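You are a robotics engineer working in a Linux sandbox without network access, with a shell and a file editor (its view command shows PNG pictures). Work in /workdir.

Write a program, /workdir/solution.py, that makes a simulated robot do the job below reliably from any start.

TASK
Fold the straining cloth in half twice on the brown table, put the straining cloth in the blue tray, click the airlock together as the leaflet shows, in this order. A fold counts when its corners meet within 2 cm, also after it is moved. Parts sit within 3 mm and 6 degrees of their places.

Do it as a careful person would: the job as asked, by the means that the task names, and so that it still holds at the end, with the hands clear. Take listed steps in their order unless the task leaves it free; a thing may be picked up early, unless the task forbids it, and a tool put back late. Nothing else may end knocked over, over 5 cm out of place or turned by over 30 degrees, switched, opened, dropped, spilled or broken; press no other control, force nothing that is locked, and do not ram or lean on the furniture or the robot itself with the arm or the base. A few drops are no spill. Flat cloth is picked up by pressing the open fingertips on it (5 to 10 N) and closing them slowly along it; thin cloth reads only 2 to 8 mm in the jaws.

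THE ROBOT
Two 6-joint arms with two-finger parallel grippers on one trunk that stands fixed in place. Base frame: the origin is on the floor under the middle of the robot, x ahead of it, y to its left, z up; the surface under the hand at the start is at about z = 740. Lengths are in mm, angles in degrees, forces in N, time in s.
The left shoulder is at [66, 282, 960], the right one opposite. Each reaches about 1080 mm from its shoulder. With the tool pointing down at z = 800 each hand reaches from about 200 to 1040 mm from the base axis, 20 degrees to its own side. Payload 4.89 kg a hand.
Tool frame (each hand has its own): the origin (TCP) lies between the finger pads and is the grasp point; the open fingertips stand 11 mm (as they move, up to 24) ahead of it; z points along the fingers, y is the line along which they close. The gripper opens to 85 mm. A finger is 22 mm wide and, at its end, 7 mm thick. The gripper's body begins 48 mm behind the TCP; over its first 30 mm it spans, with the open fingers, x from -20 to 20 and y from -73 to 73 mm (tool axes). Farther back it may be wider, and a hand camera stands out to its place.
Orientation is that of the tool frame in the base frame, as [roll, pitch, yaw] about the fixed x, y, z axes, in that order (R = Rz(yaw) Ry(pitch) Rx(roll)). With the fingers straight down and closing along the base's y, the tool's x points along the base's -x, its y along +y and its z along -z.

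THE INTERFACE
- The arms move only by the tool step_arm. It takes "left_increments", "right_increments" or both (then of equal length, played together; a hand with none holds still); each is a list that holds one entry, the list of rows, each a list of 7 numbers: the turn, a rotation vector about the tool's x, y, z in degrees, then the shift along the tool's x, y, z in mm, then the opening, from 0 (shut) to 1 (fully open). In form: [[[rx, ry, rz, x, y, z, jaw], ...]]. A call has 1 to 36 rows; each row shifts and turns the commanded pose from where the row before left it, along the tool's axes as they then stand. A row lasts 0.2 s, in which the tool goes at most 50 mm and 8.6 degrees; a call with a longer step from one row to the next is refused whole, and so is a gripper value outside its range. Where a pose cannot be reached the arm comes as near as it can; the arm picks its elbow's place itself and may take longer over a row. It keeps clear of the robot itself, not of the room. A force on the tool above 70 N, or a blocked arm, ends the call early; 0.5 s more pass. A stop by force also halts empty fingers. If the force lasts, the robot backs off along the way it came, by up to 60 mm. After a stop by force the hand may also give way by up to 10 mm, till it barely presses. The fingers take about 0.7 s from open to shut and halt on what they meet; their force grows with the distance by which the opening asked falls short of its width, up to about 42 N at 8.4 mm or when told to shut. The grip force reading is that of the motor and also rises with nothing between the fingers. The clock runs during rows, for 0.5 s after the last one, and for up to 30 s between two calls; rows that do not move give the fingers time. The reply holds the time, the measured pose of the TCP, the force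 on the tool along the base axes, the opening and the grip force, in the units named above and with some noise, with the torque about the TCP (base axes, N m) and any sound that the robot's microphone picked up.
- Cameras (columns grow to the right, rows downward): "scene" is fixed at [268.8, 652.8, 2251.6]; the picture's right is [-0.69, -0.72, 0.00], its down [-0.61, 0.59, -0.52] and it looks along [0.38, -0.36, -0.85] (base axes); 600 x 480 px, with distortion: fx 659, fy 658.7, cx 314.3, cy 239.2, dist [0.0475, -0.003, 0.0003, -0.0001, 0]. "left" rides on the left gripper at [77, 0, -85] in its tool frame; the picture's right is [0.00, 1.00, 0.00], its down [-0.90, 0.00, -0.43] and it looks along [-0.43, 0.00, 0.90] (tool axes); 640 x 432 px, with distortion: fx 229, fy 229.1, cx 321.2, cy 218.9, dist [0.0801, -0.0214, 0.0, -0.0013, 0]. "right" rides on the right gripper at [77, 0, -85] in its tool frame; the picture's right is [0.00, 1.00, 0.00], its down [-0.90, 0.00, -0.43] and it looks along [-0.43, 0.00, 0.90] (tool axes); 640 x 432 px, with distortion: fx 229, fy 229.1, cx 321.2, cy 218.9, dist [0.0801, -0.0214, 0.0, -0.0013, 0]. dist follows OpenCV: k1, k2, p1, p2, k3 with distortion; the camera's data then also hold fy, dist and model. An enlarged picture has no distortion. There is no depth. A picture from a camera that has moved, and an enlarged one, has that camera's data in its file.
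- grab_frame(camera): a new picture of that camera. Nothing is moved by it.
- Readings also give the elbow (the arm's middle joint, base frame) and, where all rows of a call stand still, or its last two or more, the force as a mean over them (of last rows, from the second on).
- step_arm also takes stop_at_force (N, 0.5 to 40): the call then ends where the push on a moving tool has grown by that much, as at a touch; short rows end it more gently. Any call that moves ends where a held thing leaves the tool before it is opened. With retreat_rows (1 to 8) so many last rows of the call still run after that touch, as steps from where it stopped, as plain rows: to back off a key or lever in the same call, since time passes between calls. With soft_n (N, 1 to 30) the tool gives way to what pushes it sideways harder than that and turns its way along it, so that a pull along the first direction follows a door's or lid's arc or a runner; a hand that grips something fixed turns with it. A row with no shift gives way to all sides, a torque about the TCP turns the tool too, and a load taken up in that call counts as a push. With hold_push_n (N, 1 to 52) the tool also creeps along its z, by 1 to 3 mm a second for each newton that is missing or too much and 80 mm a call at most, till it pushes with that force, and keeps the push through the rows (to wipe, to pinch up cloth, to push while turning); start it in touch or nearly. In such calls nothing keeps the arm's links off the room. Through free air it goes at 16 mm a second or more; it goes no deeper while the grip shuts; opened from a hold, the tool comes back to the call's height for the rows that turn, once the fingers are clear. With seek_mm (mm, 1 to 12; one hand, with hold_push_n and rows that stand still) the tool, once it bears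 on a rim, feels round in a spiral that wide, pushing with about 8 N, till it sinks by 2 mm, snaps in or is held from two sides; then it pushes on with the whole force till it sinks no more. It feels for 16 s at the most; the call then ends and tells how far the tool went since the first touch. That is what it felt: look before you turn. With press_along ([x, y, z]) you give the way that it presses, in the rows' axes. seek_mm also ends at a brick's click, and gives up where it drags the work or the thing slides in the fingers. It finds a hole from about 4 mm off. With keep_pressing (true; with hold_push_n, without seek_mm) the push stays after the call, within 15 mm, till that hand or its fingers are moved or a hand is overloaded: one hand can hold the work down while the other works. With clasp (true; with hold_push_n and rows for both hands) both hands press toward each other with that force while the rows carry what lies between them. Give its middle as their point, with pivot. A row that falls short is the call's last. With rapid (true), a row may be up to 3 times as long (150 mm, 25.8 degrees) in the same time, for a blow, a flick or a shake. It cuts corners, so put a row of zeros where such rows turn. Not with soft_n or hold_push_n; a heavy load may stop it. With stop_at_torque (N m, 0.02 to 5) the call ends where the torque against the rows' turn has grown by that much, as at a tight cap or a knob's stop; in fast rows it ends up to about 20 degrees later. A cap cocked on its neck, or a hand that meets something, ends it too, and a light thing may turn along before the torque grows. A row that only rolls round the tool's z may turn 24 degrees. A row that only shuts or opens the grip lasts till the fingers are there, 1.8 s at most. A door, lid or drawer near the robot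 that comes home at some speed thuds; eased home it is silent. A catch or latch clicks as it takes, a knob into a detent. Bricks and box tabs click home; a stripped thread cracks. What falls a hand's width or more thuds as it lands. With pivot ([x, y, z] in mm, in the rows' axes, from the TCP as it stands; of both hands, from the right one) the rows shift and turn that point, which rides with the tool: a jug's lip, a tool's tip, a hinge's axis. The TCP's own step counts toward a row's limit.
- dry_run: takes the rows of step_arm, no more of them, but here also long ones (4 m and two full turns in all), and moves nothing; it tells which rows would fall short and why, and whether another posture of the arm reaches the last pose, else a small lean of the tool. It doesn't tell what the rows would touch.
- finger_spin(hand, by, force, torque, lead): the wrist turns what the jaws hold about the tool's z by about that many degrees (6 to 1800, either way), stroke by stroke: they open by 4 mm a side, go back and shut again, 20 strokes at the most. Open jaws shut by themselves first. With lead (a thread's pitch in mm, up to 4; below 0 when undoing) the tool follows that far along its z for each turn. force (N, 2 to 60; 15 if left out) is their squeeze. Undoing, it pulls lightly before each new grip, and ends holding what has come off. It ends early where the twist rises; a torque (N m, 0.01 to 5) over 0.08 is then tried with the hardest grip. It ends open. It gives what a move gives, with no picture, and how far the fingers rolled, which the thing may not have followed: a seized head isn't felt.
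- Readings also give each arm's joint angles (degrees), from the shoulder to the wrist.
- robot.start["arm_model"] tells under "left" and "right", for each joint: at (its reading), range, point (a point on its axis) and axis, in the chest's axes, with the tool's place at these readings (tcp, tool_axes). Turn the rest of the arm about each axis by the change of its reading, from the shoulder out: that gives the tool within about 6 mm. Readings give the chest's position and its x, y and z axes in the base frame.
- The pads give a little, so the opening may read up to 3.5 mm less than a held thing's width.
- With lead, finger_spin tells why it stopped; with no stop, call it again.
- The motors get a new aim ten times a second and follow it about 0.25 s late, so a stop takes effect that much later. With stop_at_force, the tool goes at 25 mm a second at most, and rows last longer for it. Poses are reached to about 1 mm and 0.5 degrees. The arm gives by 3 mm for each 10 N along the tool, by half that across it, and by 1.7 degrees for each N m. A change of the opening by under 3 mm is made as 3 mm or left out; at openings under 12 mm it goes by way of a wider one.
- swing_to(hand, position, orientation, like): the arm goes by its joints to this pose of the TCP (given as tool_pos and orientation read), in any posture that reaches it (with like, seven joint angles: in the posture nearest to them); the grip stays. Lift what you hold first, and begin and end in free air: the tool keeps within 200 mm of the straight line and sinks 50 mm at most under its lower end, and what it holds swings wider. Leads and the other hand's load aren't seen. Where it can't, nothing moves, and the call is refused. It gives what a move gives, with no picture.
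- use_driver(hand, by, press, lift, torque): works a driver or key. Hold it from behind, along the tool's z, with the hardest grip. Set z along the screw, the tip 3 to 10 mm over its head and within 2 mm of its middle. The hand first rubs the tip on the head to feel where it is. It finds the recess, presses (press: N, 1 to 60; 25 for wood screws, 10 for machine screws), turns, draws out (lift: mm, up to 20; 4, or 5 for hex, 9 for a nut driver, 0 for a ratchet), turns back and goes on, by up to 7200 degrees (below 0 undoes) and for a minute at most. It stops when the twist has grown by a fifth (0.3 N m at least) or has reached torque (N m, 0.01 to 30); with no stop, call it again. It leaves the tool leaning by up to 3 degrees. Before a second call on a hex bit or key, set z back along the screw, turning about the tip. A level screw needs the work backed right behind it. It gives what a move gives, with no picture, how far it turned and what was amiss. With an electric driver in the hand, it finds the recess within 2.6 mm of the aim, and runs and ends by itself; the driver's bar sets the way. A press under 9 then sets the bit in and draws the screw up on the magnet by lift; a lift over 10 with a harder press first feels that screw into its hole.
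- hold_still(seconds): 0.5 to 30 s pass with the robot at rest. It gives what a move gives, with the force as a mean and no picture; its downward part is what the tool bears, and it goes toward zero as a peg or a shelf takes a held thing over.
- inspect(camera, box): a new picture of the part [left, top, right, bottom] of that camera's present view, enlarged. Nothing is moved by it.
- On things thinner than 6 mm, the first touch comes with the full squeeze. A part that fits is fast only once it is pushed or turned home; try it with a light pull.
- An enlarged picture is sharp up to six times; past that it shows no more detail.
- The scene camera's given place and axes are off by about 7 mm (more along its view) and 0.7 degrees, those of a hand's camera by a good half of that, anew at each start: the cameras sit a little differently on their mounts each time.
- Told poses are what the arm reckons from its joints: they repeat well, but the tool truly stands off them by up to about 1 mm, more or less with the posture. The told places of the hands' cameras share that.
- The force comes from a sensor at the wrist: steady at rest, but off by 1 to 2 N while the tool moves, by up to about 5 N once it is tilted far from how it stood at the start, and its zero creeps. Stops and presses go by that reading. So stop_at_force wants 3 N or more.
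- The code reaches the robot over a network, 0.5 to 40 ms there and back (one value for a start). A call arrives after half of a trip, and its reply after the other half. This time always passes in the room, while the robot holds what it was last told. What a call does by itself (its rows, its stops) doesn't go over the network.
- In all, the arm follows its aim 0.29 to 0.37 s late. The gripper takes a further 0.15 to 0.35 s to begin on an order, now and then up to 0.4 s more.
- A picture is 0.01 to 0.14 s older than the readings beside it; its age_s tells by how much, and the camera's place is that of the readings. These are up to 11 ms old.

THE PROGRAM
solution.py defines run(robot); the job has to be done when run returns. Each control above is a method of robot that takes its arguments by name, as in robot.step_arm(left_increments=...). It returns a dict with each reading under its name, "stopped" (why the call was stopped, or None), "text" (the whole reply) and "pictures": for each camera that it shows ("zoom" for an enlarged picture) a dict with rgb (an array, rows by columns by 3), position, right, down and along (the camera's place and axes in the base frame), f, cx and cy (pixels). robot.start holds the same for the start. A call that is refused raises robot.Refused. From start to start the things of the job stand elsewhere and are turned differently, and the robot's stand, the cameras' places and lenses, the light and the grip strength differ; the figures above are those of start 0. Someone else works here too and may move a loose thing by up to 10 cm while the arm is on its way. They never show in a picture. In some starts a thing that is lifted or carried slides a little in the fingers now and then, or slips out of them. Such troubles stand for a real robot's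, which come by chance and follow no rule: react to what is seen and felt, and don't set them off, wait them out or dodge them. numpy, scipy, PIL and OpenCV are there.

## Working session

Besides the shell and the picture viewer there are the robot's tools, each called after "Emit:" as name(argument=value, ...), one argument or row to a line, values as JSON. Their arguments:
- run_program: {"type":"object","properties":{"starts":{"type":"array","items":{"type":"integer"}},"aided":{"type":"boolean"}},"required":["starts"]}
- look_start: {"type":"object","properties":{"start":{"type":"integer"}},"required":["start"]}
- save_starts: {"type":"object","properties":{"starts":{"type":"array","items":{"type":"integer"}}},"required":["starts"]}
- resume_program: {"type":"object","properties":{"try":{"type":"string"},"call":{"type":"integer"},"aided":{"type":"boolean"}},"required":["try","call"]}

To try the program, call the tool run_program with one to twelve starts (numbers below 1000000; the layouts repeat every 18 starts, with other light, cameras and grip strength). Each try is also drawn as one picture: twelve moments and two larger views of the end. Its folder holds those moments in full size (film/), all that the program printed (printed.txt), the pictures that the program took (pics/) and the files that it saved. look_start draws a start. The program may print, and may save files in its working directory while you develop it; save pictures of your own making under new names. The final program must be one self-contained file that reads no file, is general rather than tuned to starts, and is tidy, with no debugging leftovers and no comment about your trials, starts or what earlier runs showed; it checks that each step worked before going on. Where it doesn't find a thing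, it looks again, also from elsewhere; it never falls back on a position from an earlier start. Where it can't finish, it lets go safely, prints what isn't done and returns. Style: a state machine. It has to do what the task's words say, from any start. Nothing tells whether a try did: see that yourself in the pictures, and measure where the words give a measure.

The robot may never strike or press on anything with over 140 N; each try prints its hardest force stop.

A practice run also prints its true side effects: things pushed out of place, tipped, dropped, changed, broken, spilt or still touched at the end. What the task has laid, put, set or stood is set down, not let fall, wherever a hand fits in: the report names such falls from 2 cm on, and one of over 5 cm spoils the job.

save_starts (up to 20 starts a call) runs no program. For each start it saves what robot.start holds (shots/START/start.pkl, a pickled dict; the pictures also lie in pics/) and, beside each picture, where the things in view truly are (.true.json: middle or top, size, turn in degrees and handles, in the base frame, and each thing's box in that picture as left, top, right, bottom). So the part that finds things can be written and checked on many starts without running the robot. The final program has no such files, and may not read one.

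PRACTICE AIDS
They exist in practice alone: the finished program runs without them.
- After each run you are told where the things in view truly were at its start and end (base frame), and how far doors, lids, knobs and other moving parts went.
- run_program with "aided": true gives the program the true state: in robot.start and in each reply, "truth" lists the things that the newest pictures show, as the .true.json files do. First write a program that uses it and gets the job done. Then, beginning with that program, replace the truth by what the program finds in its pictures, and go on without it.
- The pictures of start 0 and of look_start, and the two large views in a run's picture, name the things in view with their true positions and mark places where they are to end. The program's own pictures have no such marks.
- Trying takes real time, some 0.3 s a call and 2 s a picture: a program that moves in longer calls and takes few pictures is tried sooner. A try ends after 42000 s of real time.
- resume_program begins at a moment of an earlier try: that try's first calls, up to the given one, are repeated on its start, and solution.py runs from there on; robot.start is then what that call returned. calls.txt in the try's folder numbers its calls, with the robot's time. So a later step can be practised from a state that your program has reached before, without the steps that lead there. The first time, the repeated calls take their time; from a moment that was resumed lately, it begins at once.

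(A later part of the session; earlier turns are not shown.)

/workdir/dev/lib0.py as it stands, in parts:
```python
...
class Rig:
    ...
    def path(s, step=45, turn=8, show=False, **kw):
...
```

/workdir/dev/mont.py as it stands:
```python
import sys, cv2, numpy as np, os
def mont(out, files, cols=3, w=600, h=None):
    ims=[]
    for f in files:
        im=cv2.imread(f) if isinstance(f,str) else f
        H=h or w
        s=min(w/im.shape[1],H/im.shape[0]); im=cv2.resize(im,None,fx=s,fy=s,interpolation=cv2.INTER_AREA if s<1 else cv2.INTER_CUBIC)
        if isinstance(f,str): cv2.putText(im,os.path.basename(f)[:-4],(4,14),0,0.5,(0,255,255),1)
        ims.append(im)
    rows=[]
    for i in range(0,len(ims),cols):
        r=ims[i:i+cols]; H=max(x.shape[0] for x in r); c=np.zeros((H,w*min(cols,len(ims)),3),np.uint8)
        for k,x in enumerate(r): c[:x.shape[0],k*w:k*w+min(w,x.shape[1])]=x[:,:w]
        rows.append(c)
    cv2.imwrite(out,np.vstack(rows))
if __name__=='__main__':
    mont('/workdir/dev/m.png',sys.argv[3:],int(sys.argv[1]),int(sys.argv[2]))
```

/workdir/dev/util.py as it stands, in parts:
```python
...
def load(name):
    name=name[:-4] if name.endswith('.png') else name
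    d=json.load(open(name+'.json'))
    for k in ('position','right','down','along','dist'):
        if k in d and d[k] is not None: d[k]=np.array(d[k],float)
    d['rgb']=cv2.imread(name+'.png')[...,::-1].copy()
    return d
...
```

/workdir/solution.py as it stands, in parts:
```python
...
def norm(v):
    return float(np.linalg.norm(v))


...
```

Emit:
run_program(
  starts=[432,433,434,435,436,437,438,439,440,441,442,443],
  aided=false,
)

```text
start 432: the program ran to its end; ended at 685 s after 390 calls; force stops 0; side effects: none; picture: runs/028_start432/film.png
truly, at the start (base frame, mm): straining cloth middle [805.0, -14.0, 760.0], its own corners [[813.0, 72.0, 741.0], [895.0, 36.0, 754.0], [722.0, -89.0, 741.0], [772.0, 51.0, 749.0]], 26% lying open; brown table top [918.0, -25.0, 740.0], turned -90.0 degrees; tray top [795.0, -273.0, 744.0], turned -88.0 degrees; starter jar middle [919.0, 266.0, 804.0], turned -61.0 degrees; airlock bell middle [883.0, -92.0, 756.0], turned -7.0 degrees; airlock chamber middle [798.0, 217.0, 781.0], turned 5.0 degrees; airlock cap middle [969.0, -310.0, 748.0], turned 26.0 degrees; blue tray middle [795.0, -273.0, 751.0], turned -88.0 degrees
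truly, at the end (base frame, mm): straining cloth middle [797.0, -277.0, 747.0], its own corners [[719.0, -356.0, 749.0], [716.0, -352.0, 746.0], [719.0, -357.0, 746.0], [715.0, -359.0, 745.0]], 24% lying open; brown table top [918.0, -25.0, 740.0], turned -90.0 degrees; tray top [797.0, -274.0, 744.0], turned -89.0 degrees; starter jar middle [919.0, 266.0, 804.0], turned -61.0 degrees; airlock bell middle [918.0, 267.0, 906.0], turned 20.0 degrees; airlock chamber middle [919.0, 266.0, 886.0], turned 10.0 degrees; airlock cap middle [919.0, 266.0, 921.0], turned 111.0 degrees; drying block middle [798.0, 217.0, 752.0], turned -85.0 degrees; blue tray middle [797.0, -274.0, 751.0], turned -89.0 degrees
hand_over: the right hand stopped short of [834.   0. 782.]: stopped in row 6 (right hand): the held thing left the tool; the commanded pose is now the measured one
hand_over: the cap has been moved
done

start 433: the program ran to its end; ended at 730 s after 394 calls; force stops 0; side effects: none; picture: runs/028_start433/film.png
truly, at the start (base frame, mm): straining cloth middle [805.0, -14.0, 760.0], its own corners [[813.0, 72.0, 741.0], [895.0, 36.0, 754.0], [722.0, -89.0, 741.0], [772.0, 51.0, 749.0]], 26% lying open; brown table top [918.0, -25.0, 740.0], turned -90.0 degrees; tray top [732.0, -316.0, 744.0], turned -87.0 degrees; starter jar middle [867.0, 297.0, 804.0], turned -54.0 degrees; airlock bell middle [882.0, -201.0, 756.0], turned -2.0 degrees; airlock chamber middle [809.0, 147.0, 781.0], turned 20.0 degrees; airlock cap middle [969.0, -294.0, 748.0], turned -33.0 degrees; drying block middle [809.0, 147.0, 752.0], turned -70.0 degrees; blue tray middle [732.0, -316.0, 751.0], turned -87.0 degrees
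truly, at the end (base frame, mm): straining cloth middle [734.0, -316.0, 746.0], its own corners [[657.0, -401.0, 749.0], [660.0, -394.0, 749.0], [659.0, -403.0, 745.0], [662.0, -400.0, 746.0]], 26% lying open; brown table top [918.0, -25.0, 740.0], turned -90.0 degrees; tray top [732.0, -314.0, 744.0], turned -87.0 degrees; starter jar middle [867.0, 297.0, 804.0], turned -54.0 degrees; airlock bell middle [867.0, 297.0, 906.0], turned 35.0 degrees; airlock chamber middle [867.0, 297.0, 886.0], turned 29.0 degrees; airlock cap middle [867.0, 297.0, 921.0], turned 7.0 degrees; blue tray middle [732.0, -314.0, 751.0], turned -87.0 degrees; drying block middle [809.0, 147.0, 752.0], turned -70.0 degrees
done

start 434: the program ran to its end; ended at 861 s after 529 calls; force stops 0; side effects: none; picture: runs/028_start434/film.png
truly, at the start (base frame, mm): straining cloth middle [805.0, -14.0, 760.0], its own corners [[813.0, 72.0, 741.0], [895.0, 36.0, 754.0], [722.0, -89.0, 741.0], [772.0, 51.0, 749.0]], 26% lying open; brown table top [918.0, -25.0, 740.0], turned -90.0 degrees; tray top [769.0, -320.0, 744.0], turned -83.0 degrees; starter jar middle [935.0, 277.0, 804.0], turned -71.0 degrees; airlock bell middle [957.0, -250.0, 756.0], turned 38.0 degrees; airlock chamber middle [742.0, 295.0, 781.0], turned -11.0 degrees; airlock cap middle [984.0, -310.0, 748.0], turned -1.0 degrees; drying block middle [742.0, 295.0, 752.0], turned -101.0 degrees; blue tray middle [769.0, -320.0, 751.0], turned -83.0 degrees
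truly, at the end (base frame, mm): straining cloth middle [773.0, -321.0, 746.0], its own corners [[701.0, -407.0, 747.0], [699.0, -404.0, 746.0], [704.0, -408.0, 746.0], [701.0, -409.0, 745.0]], 26% lying open; brown table top [918.0, -25.0, 740.0], turned -90.0 degrees; tray top [770.0, -318.0, 744.0], turned -83.0 degrees; starter jar middle [935.0, 277.0, 804.0], turned -71.0 degrees; airlock bell middle [936.0, 277.0, 906.0], turned 171.0 degrees; airlock chamber middle [935.0, 277.0, 886.0], turned -10.0 degrees; airlock cap middle [935.0, 277.0, 921.0], turned 40.0 degrees; drying block middle [742.0, 295.0, 752.0], turned -101.0 degrees; blue tray middle [770.0, -318.0, 751.0], turned -83.0 degrees
seat_part: the left hand stopped short of [902. 204. 973.]: stopped in row 5 (left hand): the held thing left the tool; the commanded pose is now the measured one
take_part: the bell is not where it was
seat_part: the left hand stopped short of [902. 204. 973.]: stopped in row 8 (left hand): the held thing left the tool; the commanded pose is now the measured one
done

start 435: the program ran to its end; ended at 581 s after 320 calls; force stops 0; side effects: none; picture: runs/028_start435/film.png
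truly, at the start (base frame, mm): straining cloth middle [805.0, -14.0, 760.0], its own corners [[813.0, 72.0, 741.0], [895.0, 36.0, 754.0], [722.0, -89.0, 741.0], [772.0, 51.0, 749.0]], 26% lying open; brown table top [918.0, -25.0, 740.0], turned -90.0 degrees; tray top [736.0, -326.0, 744.0], turned -95.0 degrees; starter jar middle [934.0, 195.0, 804.0], turned -89.0 degrees; airlock bell middle [1020.0, -190.0, 756.0], turned -14.0 degrees; airlock chamber middle [663.0, 226.0, 781.0], turned 34.0 degrees; airlock cap middle [933.0, -301.0, 748.0], turned 9.0 degrees; drying block middle [663.0, 226.0, 752.0], turned -56.0 degrees; blue tray middle [736.0, -326.0, 751.0], turned -95.0 degrees
truly, at the end (base frame, mm): straining cloth middle [738.0, -329.0, 746.0], its own corners [[656.0, -401.0, 748.0], [655.0, -403.0, 747.0], [649.0, -398.0, 745.0], [649.0, -402.0, 745.0]], 27% lying open; brown table top [918.0, -25.0, 740.0], turned -90.0 degrees; tray top [737.0, -326.0, 744.0], turned -94.0 degrees; starter jar middle [934.0, 195.0, 804.0], turned -89.0 degrees; airlock bell middle [935.0, 196.0, 906.0], turned 13.0 degrees; airlock chamber middle [934.0, 195.0, 886.0], turned 39.0 degrees; airlock cap middle [934.0, 195.0, 921.0], turned 38.0 degrees; drying block middle [663.0, 226.0, 752.0], turned -56.0 degrees; blue tray middle [737.0, -326.0, 751.0], turned -94.0 degrees
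done

start 436: the program ran to its end; ended at 647 s after 363 calls; force stops 0; side effects: none; picture: runs/028_start436/film.png
truly, at the start (base frame, mm): straining cloth middle [805.0, -14.0, 760.0], its own corners [[813.0, 72.0, 741.0], [895.0, 36.0, 754.0], [722.0, -89.0, 741.0], [772.0, 51.0, 749.0]], 26% lying open; brown table top [918.0, -25.0, 740.0], turned -90.0 degrees; tray top [791.0, -305.0, 744.0], turned -90.0 degrees; starter jar middle [933.0, 280.0, 804.0], turned -114.0 degrees; airlock bell middle [1075.0, -145.0, 756.0], turned -6.0 degrees; airlock chamber middle [729.0, 138.0, 781.0], turned 11.0 degrees; airlock cap middle [975.0, -296.0, 748.0], turned 13.0 degrees; drying block middle [729.0, 138.0, 752.0], turned -79.0 degrees; blue tray middle [791.0, -305.0, 751.0], turned -90.0 degrees
truly, at the end (base frame, mm): straining cloth middle [792.0, -307.0, 746.0], its own corners [[713.0, -386.0, 749.0], [716.0, -388.0, 746.0], [709.0, -383.0, 745.0], [715.0, -388.0, 745.0]], 27% lying open; brown table top [918.0, -25.0, 740.0], turned -90.0 degrees; tray top [791.0, -303.0, 744.0], turned -90.0 degrees; starter jar middle [933.0, 280.0, 804.0], turned -114.0 degrees; airlock bell middle [932.0, 280.0, 906.0], turned 28.0 degrees; airlock chamber middle [933.0, 280.0, 886.0], turned 23.0 degrees; airlock cap middle [933.0, 280.0, 921.0], turned 52.0 degrees; blue tray middle [791.0, -303.0, 751.0], turned -90.0 degrees; drying block middle [729.0, 138.0, 752.0], turned -79.0 degrees
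hand_over: the cap has been moved
done

start 437: the program ran to its end; ended at 630 s after 340 calls; force stops 0; side effects: none; picture: runs/028_start437/film.png
truly, at the start (base frame, mm): straining cloth middle [805.0, -14.0, 760.0], its own corners [[813.0, 72.0, 741.0], [895.0, 36.0, 754.0], [722.0, -89.0, 741.0], [772.0, 51.0, 749.0]], 26% lying open; brown table top [918.0, -25.0, 740.0], turned -90.0 degrees; tray top [759.0, -331.0, 744.0], turned -70.0 degrees; starter jar middle [856.0, 265.0, 804.0], turned -120.0 degrees; airlock bell middle [921.0, -99.0, 756.0], turned -39.0 degrees; airlock chamber middle [713.0, 221.0, 781.0], turned -25.0 degrees; airlock cap middle [963.0, -319.0, 748.0], turned -17.0 degrees; drying block middle [713.0, 221.0, 752.0], turned -115.0 degrees; blue tray middle [759.0, -331.0, 751.0], turned -70.0 degrees
truly, at the end (base frame, mm): straining cloth middle [760.0, -334.0, 747.0], its own corners [[710.0, -432.0, 747.0], [706.0, -430.0, 746.0], [710.0, -436.0, 746.0], [708.0, -437.0, 745.0]], 27% lying open; brown table top [918.0, -25.0, 740.0], turned -90.0 degrees; tray top [759.0, -331.0, 744.0], turned -71.0 degrees; starter jar middle [856.0, 265.0, 804.0], turned -120.0 degrees; airlock bell middle [855.0, 264.0, 906.0], turned -12.0 degrees; airlock chamber middle [856.0, 265.0, 886.0], turned -19.0 degrees; airlock cap middle [856.0, 265.0, 921.0], turned 21.0 degrees; drying block middle [713.0, 221.0, 752.0], turned -115.0 degrees; blue tray middle [759.0, -331.0, 751.0], turned -71.0 degrees
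done

start 438: the program ran to its end; ended at 637 s after 343 calls; force stops 0; side effects: none; picture: runs/028_start438/film.png
truly, at the start (base frame, mm): straining cloth middle [805.0, -14.0, 760.0], its own corners [[813.0, 72.0, 741.0], [895.0, 36.0, 754.0], [722.0, -89.0, 741.0], [772.0, 51.0, 749.0]], 26% lying open; brown table top [918.0, -25.0, 740.0], turned -90.0 degrees; tray top [787.0, -336.0, 744.0], turned -88.0 degrees; starter jar middle [872.0, 275.0, 804.0], turned -109.0 degrees; airlock bell middle [1065.0, -206.0, 756.0], turned -4.0 degrees; airlock chamber middle [741.0, 232.0, 781.0], turned -19.0 degrees; airlock cap middle [949.0, -271.0, 748.0], turned -33.0 degrees; drying block middle [741.0, 232.0, 752.0], turned -109.0 degrees
truly, at the end (base frame, mm): straining cloth middle [786.0, -340.0, 746.0], its own corners [[710.0, -419.0, 747.0], [707.0, -418.0, 747.0], [706.0, -421.0, 746.0], [708.0, -421.0, 745.0]], 26% lying open; brown table top [918.0, -25.0, 740.0], turned -90.0 degrees; tray top [786.0, -335.0, 744.0], turned -88.0 degrees; starter jar middle [872.0, 275.0, 804.0], turned -109.0 degrees; airlock bell middle [870.0, 275.0, 906.0], turned 36.0 degrees; airlock chamber middle [872.0, 275.0, 886.0], turned -11.0 degrees; airlock cap middle [872.0, 275.0, 921.0], turned 4.0 degrees; drying block middle [741.0, 232.0, 752.0], turned -109.0 degrees; blue tray middle [786.0, -335.0, 751.0], turned -88.0 degrees
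done

start 439: the program ran to its end; ended at 625 s after 341 calls; force stops 0; side effects: none; picture: runs/028_start439/film.png
truly, at the start (base frame, mm): straining cloth middle [805.0, -14.0, 760.0], its own corners [[813.0, 72.0, 741.0], [895.0, 36.0, 754.0], [722.0, -89.0, 741.0], [772.0, 51.0, 749.0]], 26% lying open; brown table top [918.0, -25.0, 740.0], turned -90.0 degrees; tray top [791.0, -272.0, 744.0], turned -88.0 degrees; starter jar middle [855.0, 267.0, 804.0], turned -119.0 degrees; airlock bell middle [942.0, -174.0, 756.0], turned -34.0 degrees; airlock chamber middle [704.0, 136.0, 781.0], turned -25.0 degrees; airlock cap middle [1015.0, -297.0, 748.0], turned 11.0 degrees; drying block middle [704.0, 136.0, 752.0], turned -115.0 degrees; blue tray middle [791.0, -272.0, 751.0], turned -88.0 degrees
truly, at the end (base frame, mm): straining cloth middle [792.0, -275.0, 746.0], its own corners [[716.0, -356.0, 748.0], [712.0, -350.0, 747.0], [713.0, -354.0, 746.0], [710.0, -357.0, 745.0]], 27% lying open; brown table top [918.0, -25.0, 740.0], turned -90.0 degrees; tray top [792.0, -272.0, 744.0], turned -89.0 degrees; starter jar middle [855.0, 267.0, 804.0], turned -119.0 degrees; airlock bell middle [854.0, 267.0, 906.0], turned -2.0 degrees; airlock chamber middle [855.0, 267.0, 886.0], turned -12.0 degrees; airlock cap middle [855.0, 267.0, 921.0], turned 49.0 degrees; drying block middle [704.0, 137.0, 752.0], turned -115.0 degrees; blue tray middle [792.0, -272.0, 751.0], turned -89.0 degrees
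done

start 440: the program ran to its end; ended at 649 s after 355 calls; force stops 0; side effects: none; picture: runs/028_start440/film.png
truly, at the start (base frame, mm): straining cloth middle [805.0, -14.0, 760.0], its own corners [[813.0, 72.0, 741.0], [895.0, 36.0, 754.0], [722.0, -89.0, 741.0], [772.0, 51.0, 749.0]], 26% lying open; brown table top [918.0, -25.0, 740.0], turned -90.0 degrees; tray top [784.0, -301.0, 744.0], turned -80.0 degrees; starter jar middle [892.0, 163.0, 804.0], turned -87.0 degrees; airlock bell middle [882.0, -95.0, 756.0], turned 16.0 degrees; airlock chamber middle [689.0, 148.0, 781.0], turned -13.0 degrees; airlock cap middle [1002.0, -282.0, 748.0], turned -22.0 degrees; drying block middle [689.0, 148.0, 752.0], turned -103.0 degrees; blue tray middle [784.0, -301.0, 751.0], turned -80.0 degrees
truly, at the end (base frame, mm): straining cloth middle [787.0, -308.0, 746.0], its own corners [[727.0, -400.0, 748.0], [722.0, -397.0, 747.0], [719.0, -398.0, 746.0], [718.0, -400.0, 745.0]], 27% lying open; brown table top [918.0, -25.0, 740.0], turned -90.0 degrees; tray top [786.0, -302.0, 744.0], turned -81.0 degrees; starter jar middle [892.0, 163.0, 804.0], turned -87.0 degrees; airlock bell middle [891.0, 163.0, 906.0], turned 43.0 degrees; airlock chamber middle [892.0, 163.0, 886.0], turned -9.0 degrees; airlock cap middle [892.0, 163.0, 921.0], turned 10.0 degrees; blue tray middle [786.0, -302.0, 751.0], turned -81.0 degrees; drying block middle [689.0, 148.0, 752.0], turned -103.0 degrees
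done

start 441: the program ran to its end; ended at 651 s after 357 calls; force stops 0; side effects: none; picture: runs/028_start441/film.png
truly, at the start (base frame, mm): straining cloth middle [805.0, -14.0, 760.0], its own corners [[813.0, 72.0, 741.0], [895.0, 36.0, 754.0], [722.0, -89.0, 741.0], [772.0, 51.0, 749.0]], 26% lying open; brown table top [918.0, -25.0, 740.0], turned -90.0 degrees; tray top [773.0, -298.0, 744.0], turned -88.0 degrees; starter jar middle [731.0, 147.0, 804.0], turned -88.0 degrees; airlock bell middle [1077.0, -153.0, 756.0], turned -16.0 degrees; airlock chamber middle [759.0, 258.0, 781.0], turned -32.0 degrees; airlock cap middle [954.0, -271.0, 748.0], turned 17.0 degrees
truly, at the end (base frame, mm): straining cloth middle [774.0, -301.0, 746.0], its own corners [[692.0, -381.0, 746.0], [697.0, -377.0, 747.0], [694.0, -383.0, 745.0], [694.0, -383.0, 746.0]], 27% lying open; brown table top [918.0, -25.0, 740.0], turned -90.0 degrees; tray top [772.0, -299.0, 744.0], turned -88.0 degrees; starter jar middle [731.0, 147.0, 804.0], turned -88.0 degrees; airlock bell middle [731.0, 147.0, 906.0], turned 7.0 degrees; airlock chamber middle [731.0, 147.0, 886.0], turned 35.0 degrees; airlock cap middle [731.0, 147.0, 921.0], turned 38.0 degrees; drying block middle [759.0, 258.0, 752.0], turned -122.0 degrees; blue tray middle [772.0, -299.0, 751.0], turned -88.0 degrees; airlock leaflet middle [1013.0, 278.0, 873.0], turned -89.0 degrees
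done

start 442: the program ran to its end; ended at 633 s after 344 calls; force stops 0; side effects: none; picture: runs/028_start442/film.png
truly, at the start (base frame, mm): straining cloth middle [805.0, -14.0, 760.0], its own corners [[813.0, 72.0, 741.0], [895.0, 36.0, 754.0], [722.0, -89.0, 741.0], [772.0, 51.0, 749.0]], 26% lying open; brown table top [918.0, -25.0, 740.0], turned -90.0 degrees; tray top [763.0, -295.0, 744.0], turned -85.0 degrees; starter jar middle [947.0, 258.0, 804.0], turned -92.0 degrees; airlock bell middle [917.0, -112.0, 756.0], turned -14.0 degrees; airlock chamber middle [781.0, 160.0, 781.0], turned -10.0 degrees; airlock cap middle [993.0, -290.0, 748.0], turned 31.0 degrees; drying block middle [781.0, 160.0, 752.0], turned -100.0 degrees; blue tray middle [763.0, -295.0, 751.0], turned -85.0 degrees
truly, at the end (base frame, mm): straining cloth middle [761.0, -298.0, 746.0], its own corners [[691.0, -385.0, 747.0], [689.0, -384.0, 746.0], [686.0, -382.0, 746.0], [686.0, -384.0, 745.0]], 27% lying open; brown table top [918.0, -25.0, 740.0], turned -90.0 degrees; tray top [763.0, -295.0, 744.0], turned -85.0 degrees; starter jar middle [947.0, 258.0, 804.0], turned -92.0 degrees; airlock bell middle [946.0, 257.0, 906.0], turned 21.0 degrees; airlock chamber middle [947.0, 258.0, 886.0], turned -3.0 degrees; airlock cap middle [947.0, 258.0, 921.0], turned 70.0 degrees; blue tray middle [763.0, -295.0, 751.0], turned -85.0 degrees; drying block middle [781.0, 160.0, 752.0], turned -100.0 degrees
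done

start 443: the program ran to its end; ended at 711 s after 400 calls; force stops 0; side effects: none; picture: runs/028_start443/film.png
truly, at the start (base frame, mm): straining cloth middle [805.0, -14.0, 760.0], its own corners [[813.0, 72.0, 741.0], [895.0, 36.0, 754.0], [722.0, -89.0, 741.0], [772.0, 51.0, 749.0]], 26% lying open; brown table top [918.0, -25.0, 740.0], turned -90.0 degrees; tray top [742.0, -301.0, 744.0], turned -90.0 degrees; starter jar middle [902.0, 295.0, 804.0], turned -106.0 degrees; airlock bell middle [917.0, -167.0, 756.0], turned -1.0 degrees; airlock chamber middle [730.0, 199.0, 781.0], turned -35.0 degrees; airlock cap middle [1013.0, -307.0, 748.0], turned 6.0 degrees; blue tray middle [742.0, -301.0, 751.0], turned -90.0 degrees; drying block middle [730.0, 199.0, 752.0], turned -125.0 degrees
truly, at the end (base frame, mm): straining cloth middle [741.0, -304.0, 746.0], its own corners [[662.0, -382.0, 748.0], [657.0, -379.0, 746.0], [661.0, -385.0, 745.0], [659.0, -384.0, 745.0]], 25% lying open; brown table top [918.0, -25.0, 740.0], turned -90.0 degrees; tray top [741.0, -301.0, 744.0], turned -90.0 degrees; starter jar middle [902.0, 295.0, 804.0], turned -105.0 degrees; airlock bell middle [903.0, 295.0, 906.0], turned 29.0 degrees; airlock chamber middle [902.0, 295.0, 886.0], turned -25.0 degrees; airlock cap middle [902.0, 295.0, 921.0], turned 52.0 degrees; blue tray middle [741.0, -301.0, 751.0], turned -90.0 degrees; drying block middle [730.0, 199.0, 752.0], turned -125.0 degrees
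seat_part: the left hand stopped short of [892. 219. 973.]: stopped in row 9 (left hand): the held thing left the tool; the commanded pose is now the measured one
seat_part: the cap did not go in
done
```

```bash
cd /workdir && cmp solution.py runs/028_start443/solution.py && cmp solution.py runs/027_start420/solution.py && echo "solution.py is the tested file" && python - <<'E'
import numpy as np, itertools, sys, glob, cv2, os
D={
432:([[719,-356,749],[716,-352,746],[719,-357,746],[715,-359,745]],(919,266),(918,267)),
433:([[657,-401,749],[660,-394,749],[659,-403,745],[662,-400,746]],(867,297),(867,297)),
434:([[701,-407,747],[699,-404,746],[704,-408,746],[701,-409,745]],(935,277),(936,277)),
435:([[656,-401,748],[655,-403,747],[649,-398,745],[649,-402,745]],(934,195),(935,196)),
436:([[713,-386,749],[716,-388,746],[709,-383,745],[715,-388,745]],(933,280),(932,280)),
437:([[710,-432,747],[706,-430,746],[710,-436,746],[708,-437,745]],(856,265),(855,264)),
438:([[710,-419,747],[707,-418,747],[706,-421,746],[708,-421,745]],(872,275),(870,275)),
439:([[716,-356,748],[712,-350,747],[713,-354,746],[710,-357,745]],(855,267),(854,267)),
440:([[727,-400,748],[722,-397,747],[719,-398,746],[718,-400,745]],(892,163),(891,163)),
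441:([[692,-381,746],[697,-377,747],[694,-383,745],[694,-383,746]],(731,147),(731,147)),
442:([[691,-385,747],[689,-384,746],[686,-382,746],[686,-384,745]],(947,258),(946,257)),
443:([[662,-382,748],[657,-379,746],[661,-385,745],[659,-384,745]],(902,295),(903,295)),
}
for s,(c,j,b) in D.items():
    c=np.array(c,float)
    g=max(np.linalg.norm(p-q) for p,q in itertools.combinations(c,2))
    print(s,'widest corner gap %.1f'%g,'bell off %.1f'%np.hypot(*np.subtract(b,j)))
sys.path.insert(0,'/workdir/dev')
from mont import mont
ims=[]
for s in range(432,444):
    c=cv2.imread(f'runs/028_start{s}/film.png')[600:1000,70:570].copy()
    cv2.putText(c,str(s),(6,22),0,0.8,(0,255,255),2); ims.append(c)
mont('dev/m1.png',ims,4,440)
def tile(f,lab,w):
    c=cv2.imread(f)
    c=cv2.resize(c,None,fx=w/max(c.shape[:2]),fy=w/max(c.shape[:2]),interpolation=cv2.INTER_AREA)
    cv2.putText(c,lab,(4,18),0,0.55,(0,255,255),2)
    return c
ims=[]
for r,s,n in (('028',443,24),('027',429,48)):
    fs=sorted(glob.glob(f'runs/{r}_start{s}/pics/*_zoom.png'))[-n:]
    if s==429: fs=fs[:24]
    ims+=[tile(f,f'{s}:{os.path.basename(f)[:3]}',225) for f in fs]
mont('dev/m2.png',ims,8,225)
E
grep -c "left the tool" runs/027_*/printed.txt runs/028_*/printed.txt | grep -v ":0"; echo; grep -l "has been moved" runs/027_*/printed.txt runs/028_*/printed.txt
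```

```text
solution.py is the tested file
432 widest corner gap 7.1 bell off 1.4
433 widest corner gap 9.9 bell off 0.0
434 widest corner gap 6.4 bell off 1.0
435 widest corner gap 8.2 bell off 1.4
436 widest corner gap 8.7 bell off 1.0
437 widest corner gap 7.3 bell off 1.4
438 widest corner gap 4.6 bell off 2.0
439 widest corner gap 7.5 bell off 1.0
440 widest corner gap 9.5 bell off 1.0
441 widest corner gap 7.0 bell off 0.0
442 widest corner gap 5.9 bell off 1.4
443 widest corner gap 7.3 bell off 1.0
runs/027_start420/printed.txt:2
runs/027_start421/printed.txt:1
runs/028_start432/printed.txt:1
runs/028_start434/printed.txt:2
runs/028_start443/printed.txt:1

runs/027_start420/printed.txt
runs/027_start421/printed.txt
runs/027_start425/printed.txt
runs/027_start427/printed.txt
runs/027_start429/printed.txt
runs/028_start432/printed.txt
runs/028_start436/printed.txt
```

View /workdir/dev/m1.png

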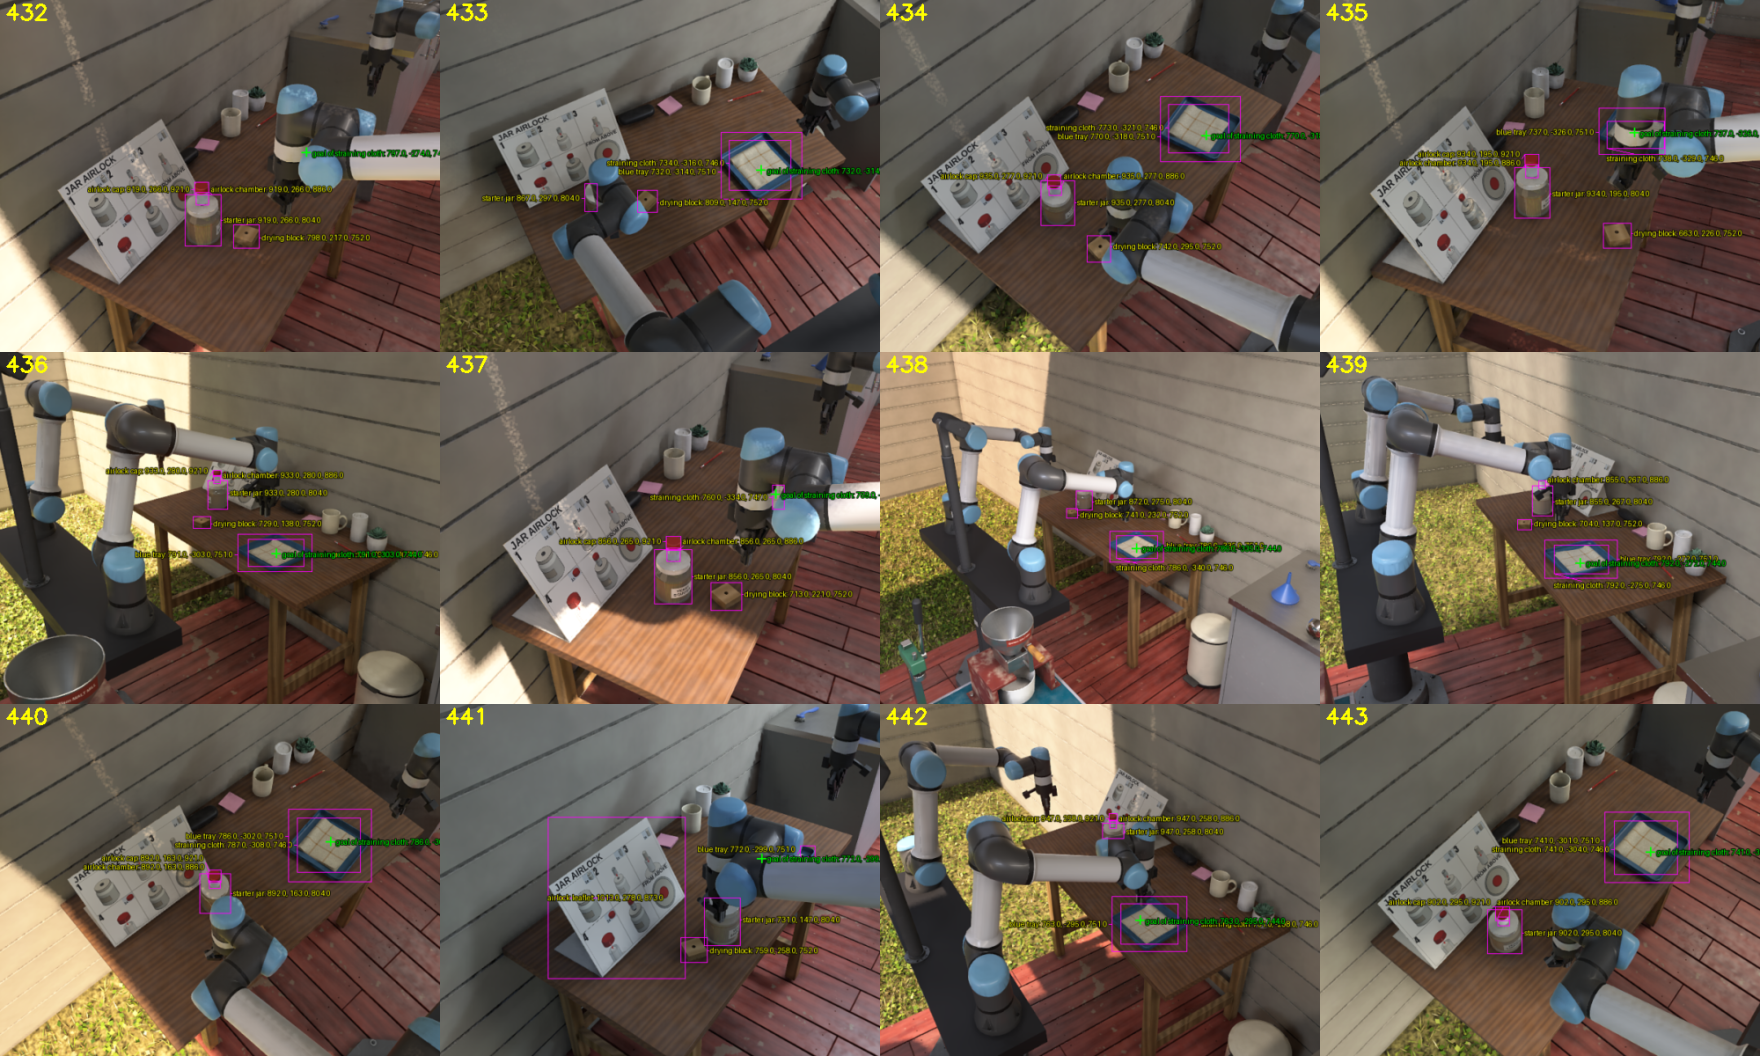

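View /workdir/dev/m2.png

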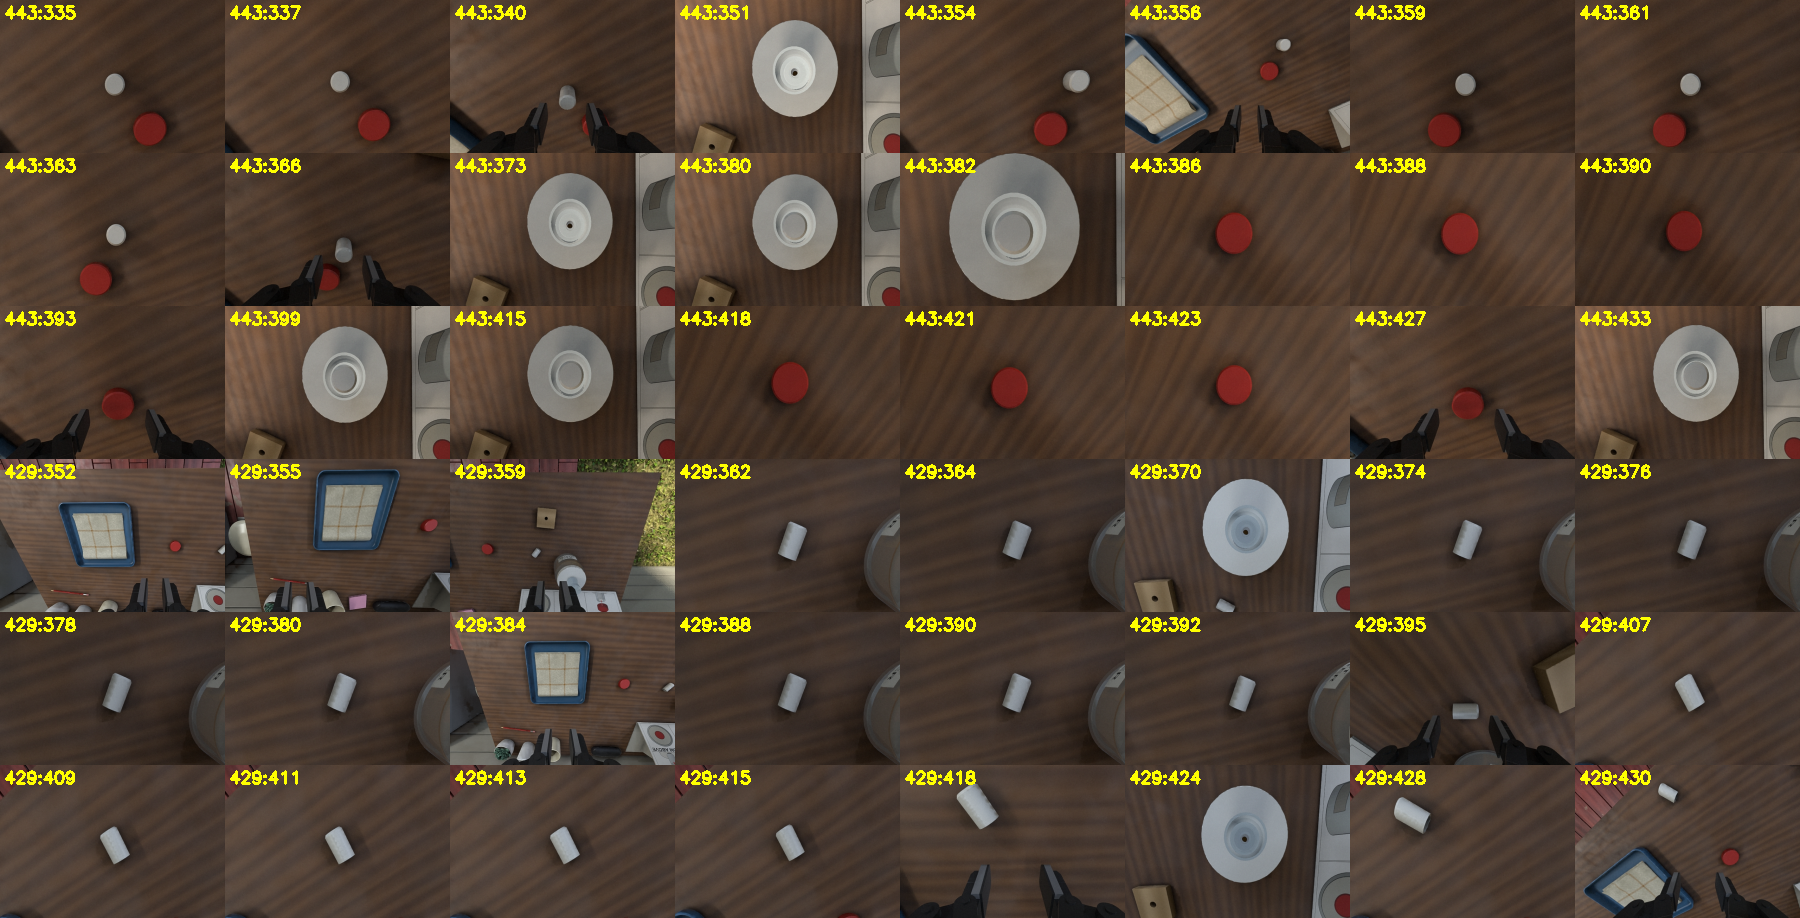

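```bash
cd /workdir && cat runs/027_start429/pics/395_zoom.json | head -c 700; echo; python - <<'E'
import json,glob,os,sys,cv2
import numpy as np
sys.path.insert(0,'/workdir/dev')
from mont import mont
for d in sorted(glob.glob('runs/02[78]_start*')):
    low=[]
    for f in sorted(glob.glob(d+'/pics/*_zoom.json')):
        j=json.load(open(f))
        p=j.get('position') or j.get('camera',{}).get('position')
        if p[2]<945 and p[0]>640:
            low.append(f"{os.path.basename(f)[:3]}({p[0]:.0f},{p[1]:.0f})")
    print(d[-3:],len(low),' '.join(low))
E
```

```text
{"position": [799.1, 121.6, 880.2], "right": [-0.7835, 0.6214, -0.0012], "down": [0.5605, 0.7075, 0.4304], "along": [0.2683, 0.3366, -0.9026], "f": 319.4, "cx": 315.1, "cy": 259.0, "age_s": 0.027}
420 13 092(874,-285) 160(681,5) 163(681,-298) 197(681,95) 199(680,-196) 260(828,-485) 283(760,-481) 337(796,-311) 359(953,-230) 388(669,252) 417(704,30) 438(705,31) 464(767,38)
421 14 092(864,-196) 180(680,-15) 182(680,-322) 216(680,75) 218(680,-217) 280(917,-309) 302(922,-382) 324(829,-482) 380(705,8) 408(768,15) 448(787,124) 465(670,-78) 476(668,-80) 496(641,12)
422 9 092(808,-124) 161(679,-20) 163(679,-322) 197(679,70) 199(679,-218) 261(909,-294) 283(829,-485) 341(702,10) 368(768,16)
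423 10 093(878,-284) 181(681,-36) 183(682,-334) 217(681,56) 219(681,-234) 280(829,-484) 302(960,-184) 331(757,336) 361(704,-4) 387(766,3)
424 10 092(841,-139) 160(680,4) 162(679,-298) 196(681,94) 198(680,-194) 261(902,-303) 284(827,-483) 313(698,188) 344(692,36) 370(755,42)
425 11 092(844,-188) 160(680,7) 163(682,-300) 196(680,95) 199(680,-193) 262(918,-318) 284(971,-365) 306(828,-482) 335(655,222) 365(701,29) 391(766,36)
426 11 092(831,-120) 119(876,-282) 184(681,5) 186(680,-300) 220(681,94) 222(680,-194) 285(895,-486) 307(829,-485) 336(658,274) 367(703,33) 405(766,38)
427 10 092(800,-96) 160(678,3) 162(682,-298) 196(680,94) 198(681,-196) 262(878,-306) 284(864,-224) 306(829,-482) 363(700,29) 390(763,36)
428 10 092(811,-141) 160(679,-1) 162(680,-303) 196(680,89) 198(679,-200) 261(953,-197) 283(828,-484) 312(667,293) 342(701,26) 369(762,35)
429 11 136(681,5) 138(679,-300) 172(681,94) 175(680,-195) 238(895,-320) 261(888,-121) 289(651,242) 318(703,28) 395(799,122) 471(667,-54) 516(765,36)
430 10 093(788,-72) 120(875,-294) 223(681,2) 225(681,-298) 258(682,94) 260(680,-196) 321(893,-483) 343(827,-485) 401(696,35) 427(758,41)
431 8 136(680,7) 138(681,-299) 172(681,95) 174(681,-195) 238(883,-310) 260(900,-137) 320(702,31) 346(765,38)
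432 12 091(812,-122) 159(680,8) 161(682,-302) 195(681,96) 197(681,-197) 260(890,-321) 286(897,-305) 309(864,-258) 331(831,-484) 359(722,240) 391(700,34) 417(763,40)
433 11 092(808,-219) 117(886,-305) 203(679,-8) 205(680,-305) 239(679,86) 241(680,-203) 303(894,-483) 325(828,-483) 354(737,171) 384(700,19) 422(764,26)
434 14 091(879,-264) 159(679,8) 161(680,-298) 195(681,96) 197(680,-194) 261(899,-321) 283(829,-483) 312(659,311) 342(696,34) 428(668,-53) 439(671,-48) 500(721,108) 517(669,-54) 562(760,40)
435 8 134(682,5) 136(681,-300) 171(681,94) 173(680,-195) 238(862,-315) 260(917,-215) 317(693,39) 344(755,44)
436 11 092(892,-309) 160(681,-17) 162(680,-319) 196(679,73) 198(680,-214) 260(828,-484) 282(829,-404) 304(958,-177) 333(654,171) 363(700,15) 390(762,21)
437 9 092(843,-128) 161(680,5) 163(682,-298) 197(680,95) 199(682,-195) 261(887,-326) 283(828,-484) 340(701,29) 366(763,36)
438 10 093(872,-285) 162(680,2) 164(679,-296) 198(679,93) 200(679,-195) 263(828,-484) 285(951,-230) 314(668,250) 343(701,29) 370(765,36)
439 9 092(866,-196) 160(681,-12) 162(682,-319) 196(681,76) 198(682,-216) 262(919,-309) 284(828,-484) 342(702,14) 368(765,21)
440 10 092(811,-123) 160(680,-20) 162(680,-323) 196(681,70) 198(681,-219) 261(912,-296) 283(830,-485) 342(701,8) 356(699,8) 382(767,14)
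441 10 092(877,-282) 180(680,-38) 182(680,-336) 216(680,53) 218(679,-235) 279(828,-483) 302(959,-183) 330(757,332) 358(703,-10) 385(766,-2)
442 10 092(841,-139) 161(680,5) 163(680,-302) 197(679,95) 199(680,-195) 262(904,-302) 284(828,-483) 313(695,190) 342(689,35) 369(751,41)
443 12 092(842,-190) 160(680,5) 162(680,-301) 196(679,94) 198(680,-197) 260(917,-318) 282(827,-485) 311(658,220) 340(701,27) 366(730,79) 393(766,36) 427(764,28)
```

```bash
cd /workdir && python - <<'E'
import glob,os,sys,cv2
sys.path.insert(0,'/workdir/dev')
from mont import mont
def tile(f,lab,w):
    c=cv2.imread(f)
    c=cv2.resize(c,None,fx=w/max(c.shape[:2]),fy=w/max(c.shape[:2]),interpolation=cv2.INTER_AREA)
    cv2.putText(c,lab,(4,18),0,0.55,(0,255,255),2)
    return c
ims=[]
for r,s,a in (('027',429,315),('028',440,339),('027',426,367),('028',433,384)):
    fs=[f for f in sorted(glob.glob(f'runs/{r}_start{s}/pics/*_zoom.png')) if int(os.path.basename(f)[:3])>=a][:8]
    ims+=[tile(f,f'{s}:{os.path.basename(f)[:3]}',225) for f in fs]
mont('dev/m2.png',ims,8,225)
E
sed -n '296,304p' runs/027_start429/calls.txt; echo; sed -n '313,324p' runs/028_start440/calls.txt
```

```text
296 544.6 s inspect
297 548.6 s step_arm
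298 549.6 s hold_still
299 549.6 s inspect
300 550.8 s hold_still
301 550.8 s inspect
302 554.1 s step_arm
303 556.4 s step_arm
304 557.4 s hold_still

313 576.0 s step_arm
314 578.2 s step_arm
315 579.8 s step_arm
316 583.5 s step_arm
317 584.5 s hold_still
318 584.6 s inspect
319 588.0 s step_arm
320 591.7 s step_arm
321 593.0 s step_arm
322 594.4 s step_arm
323 597.9 s step_arm
324 598.9 s hold_still
```

View /workdir/dev/m2.png

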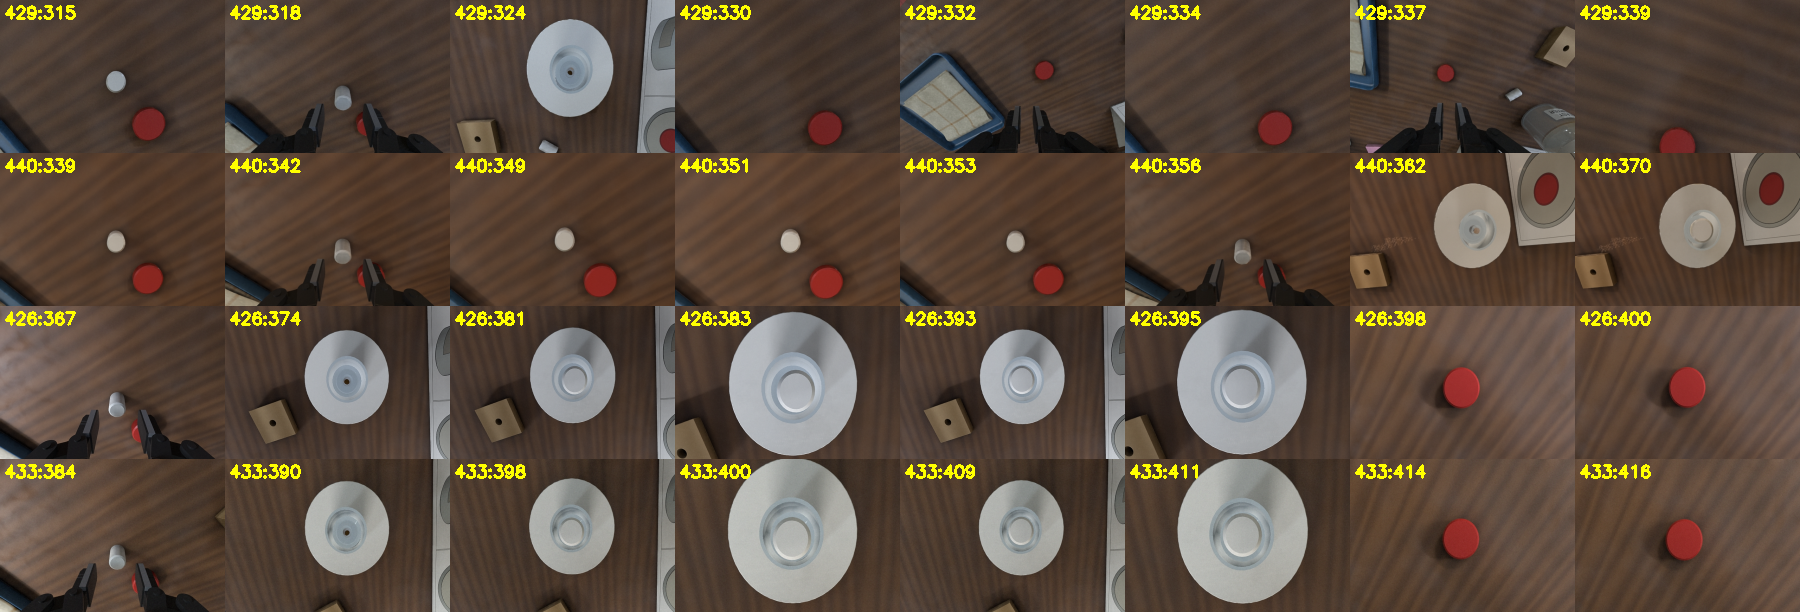

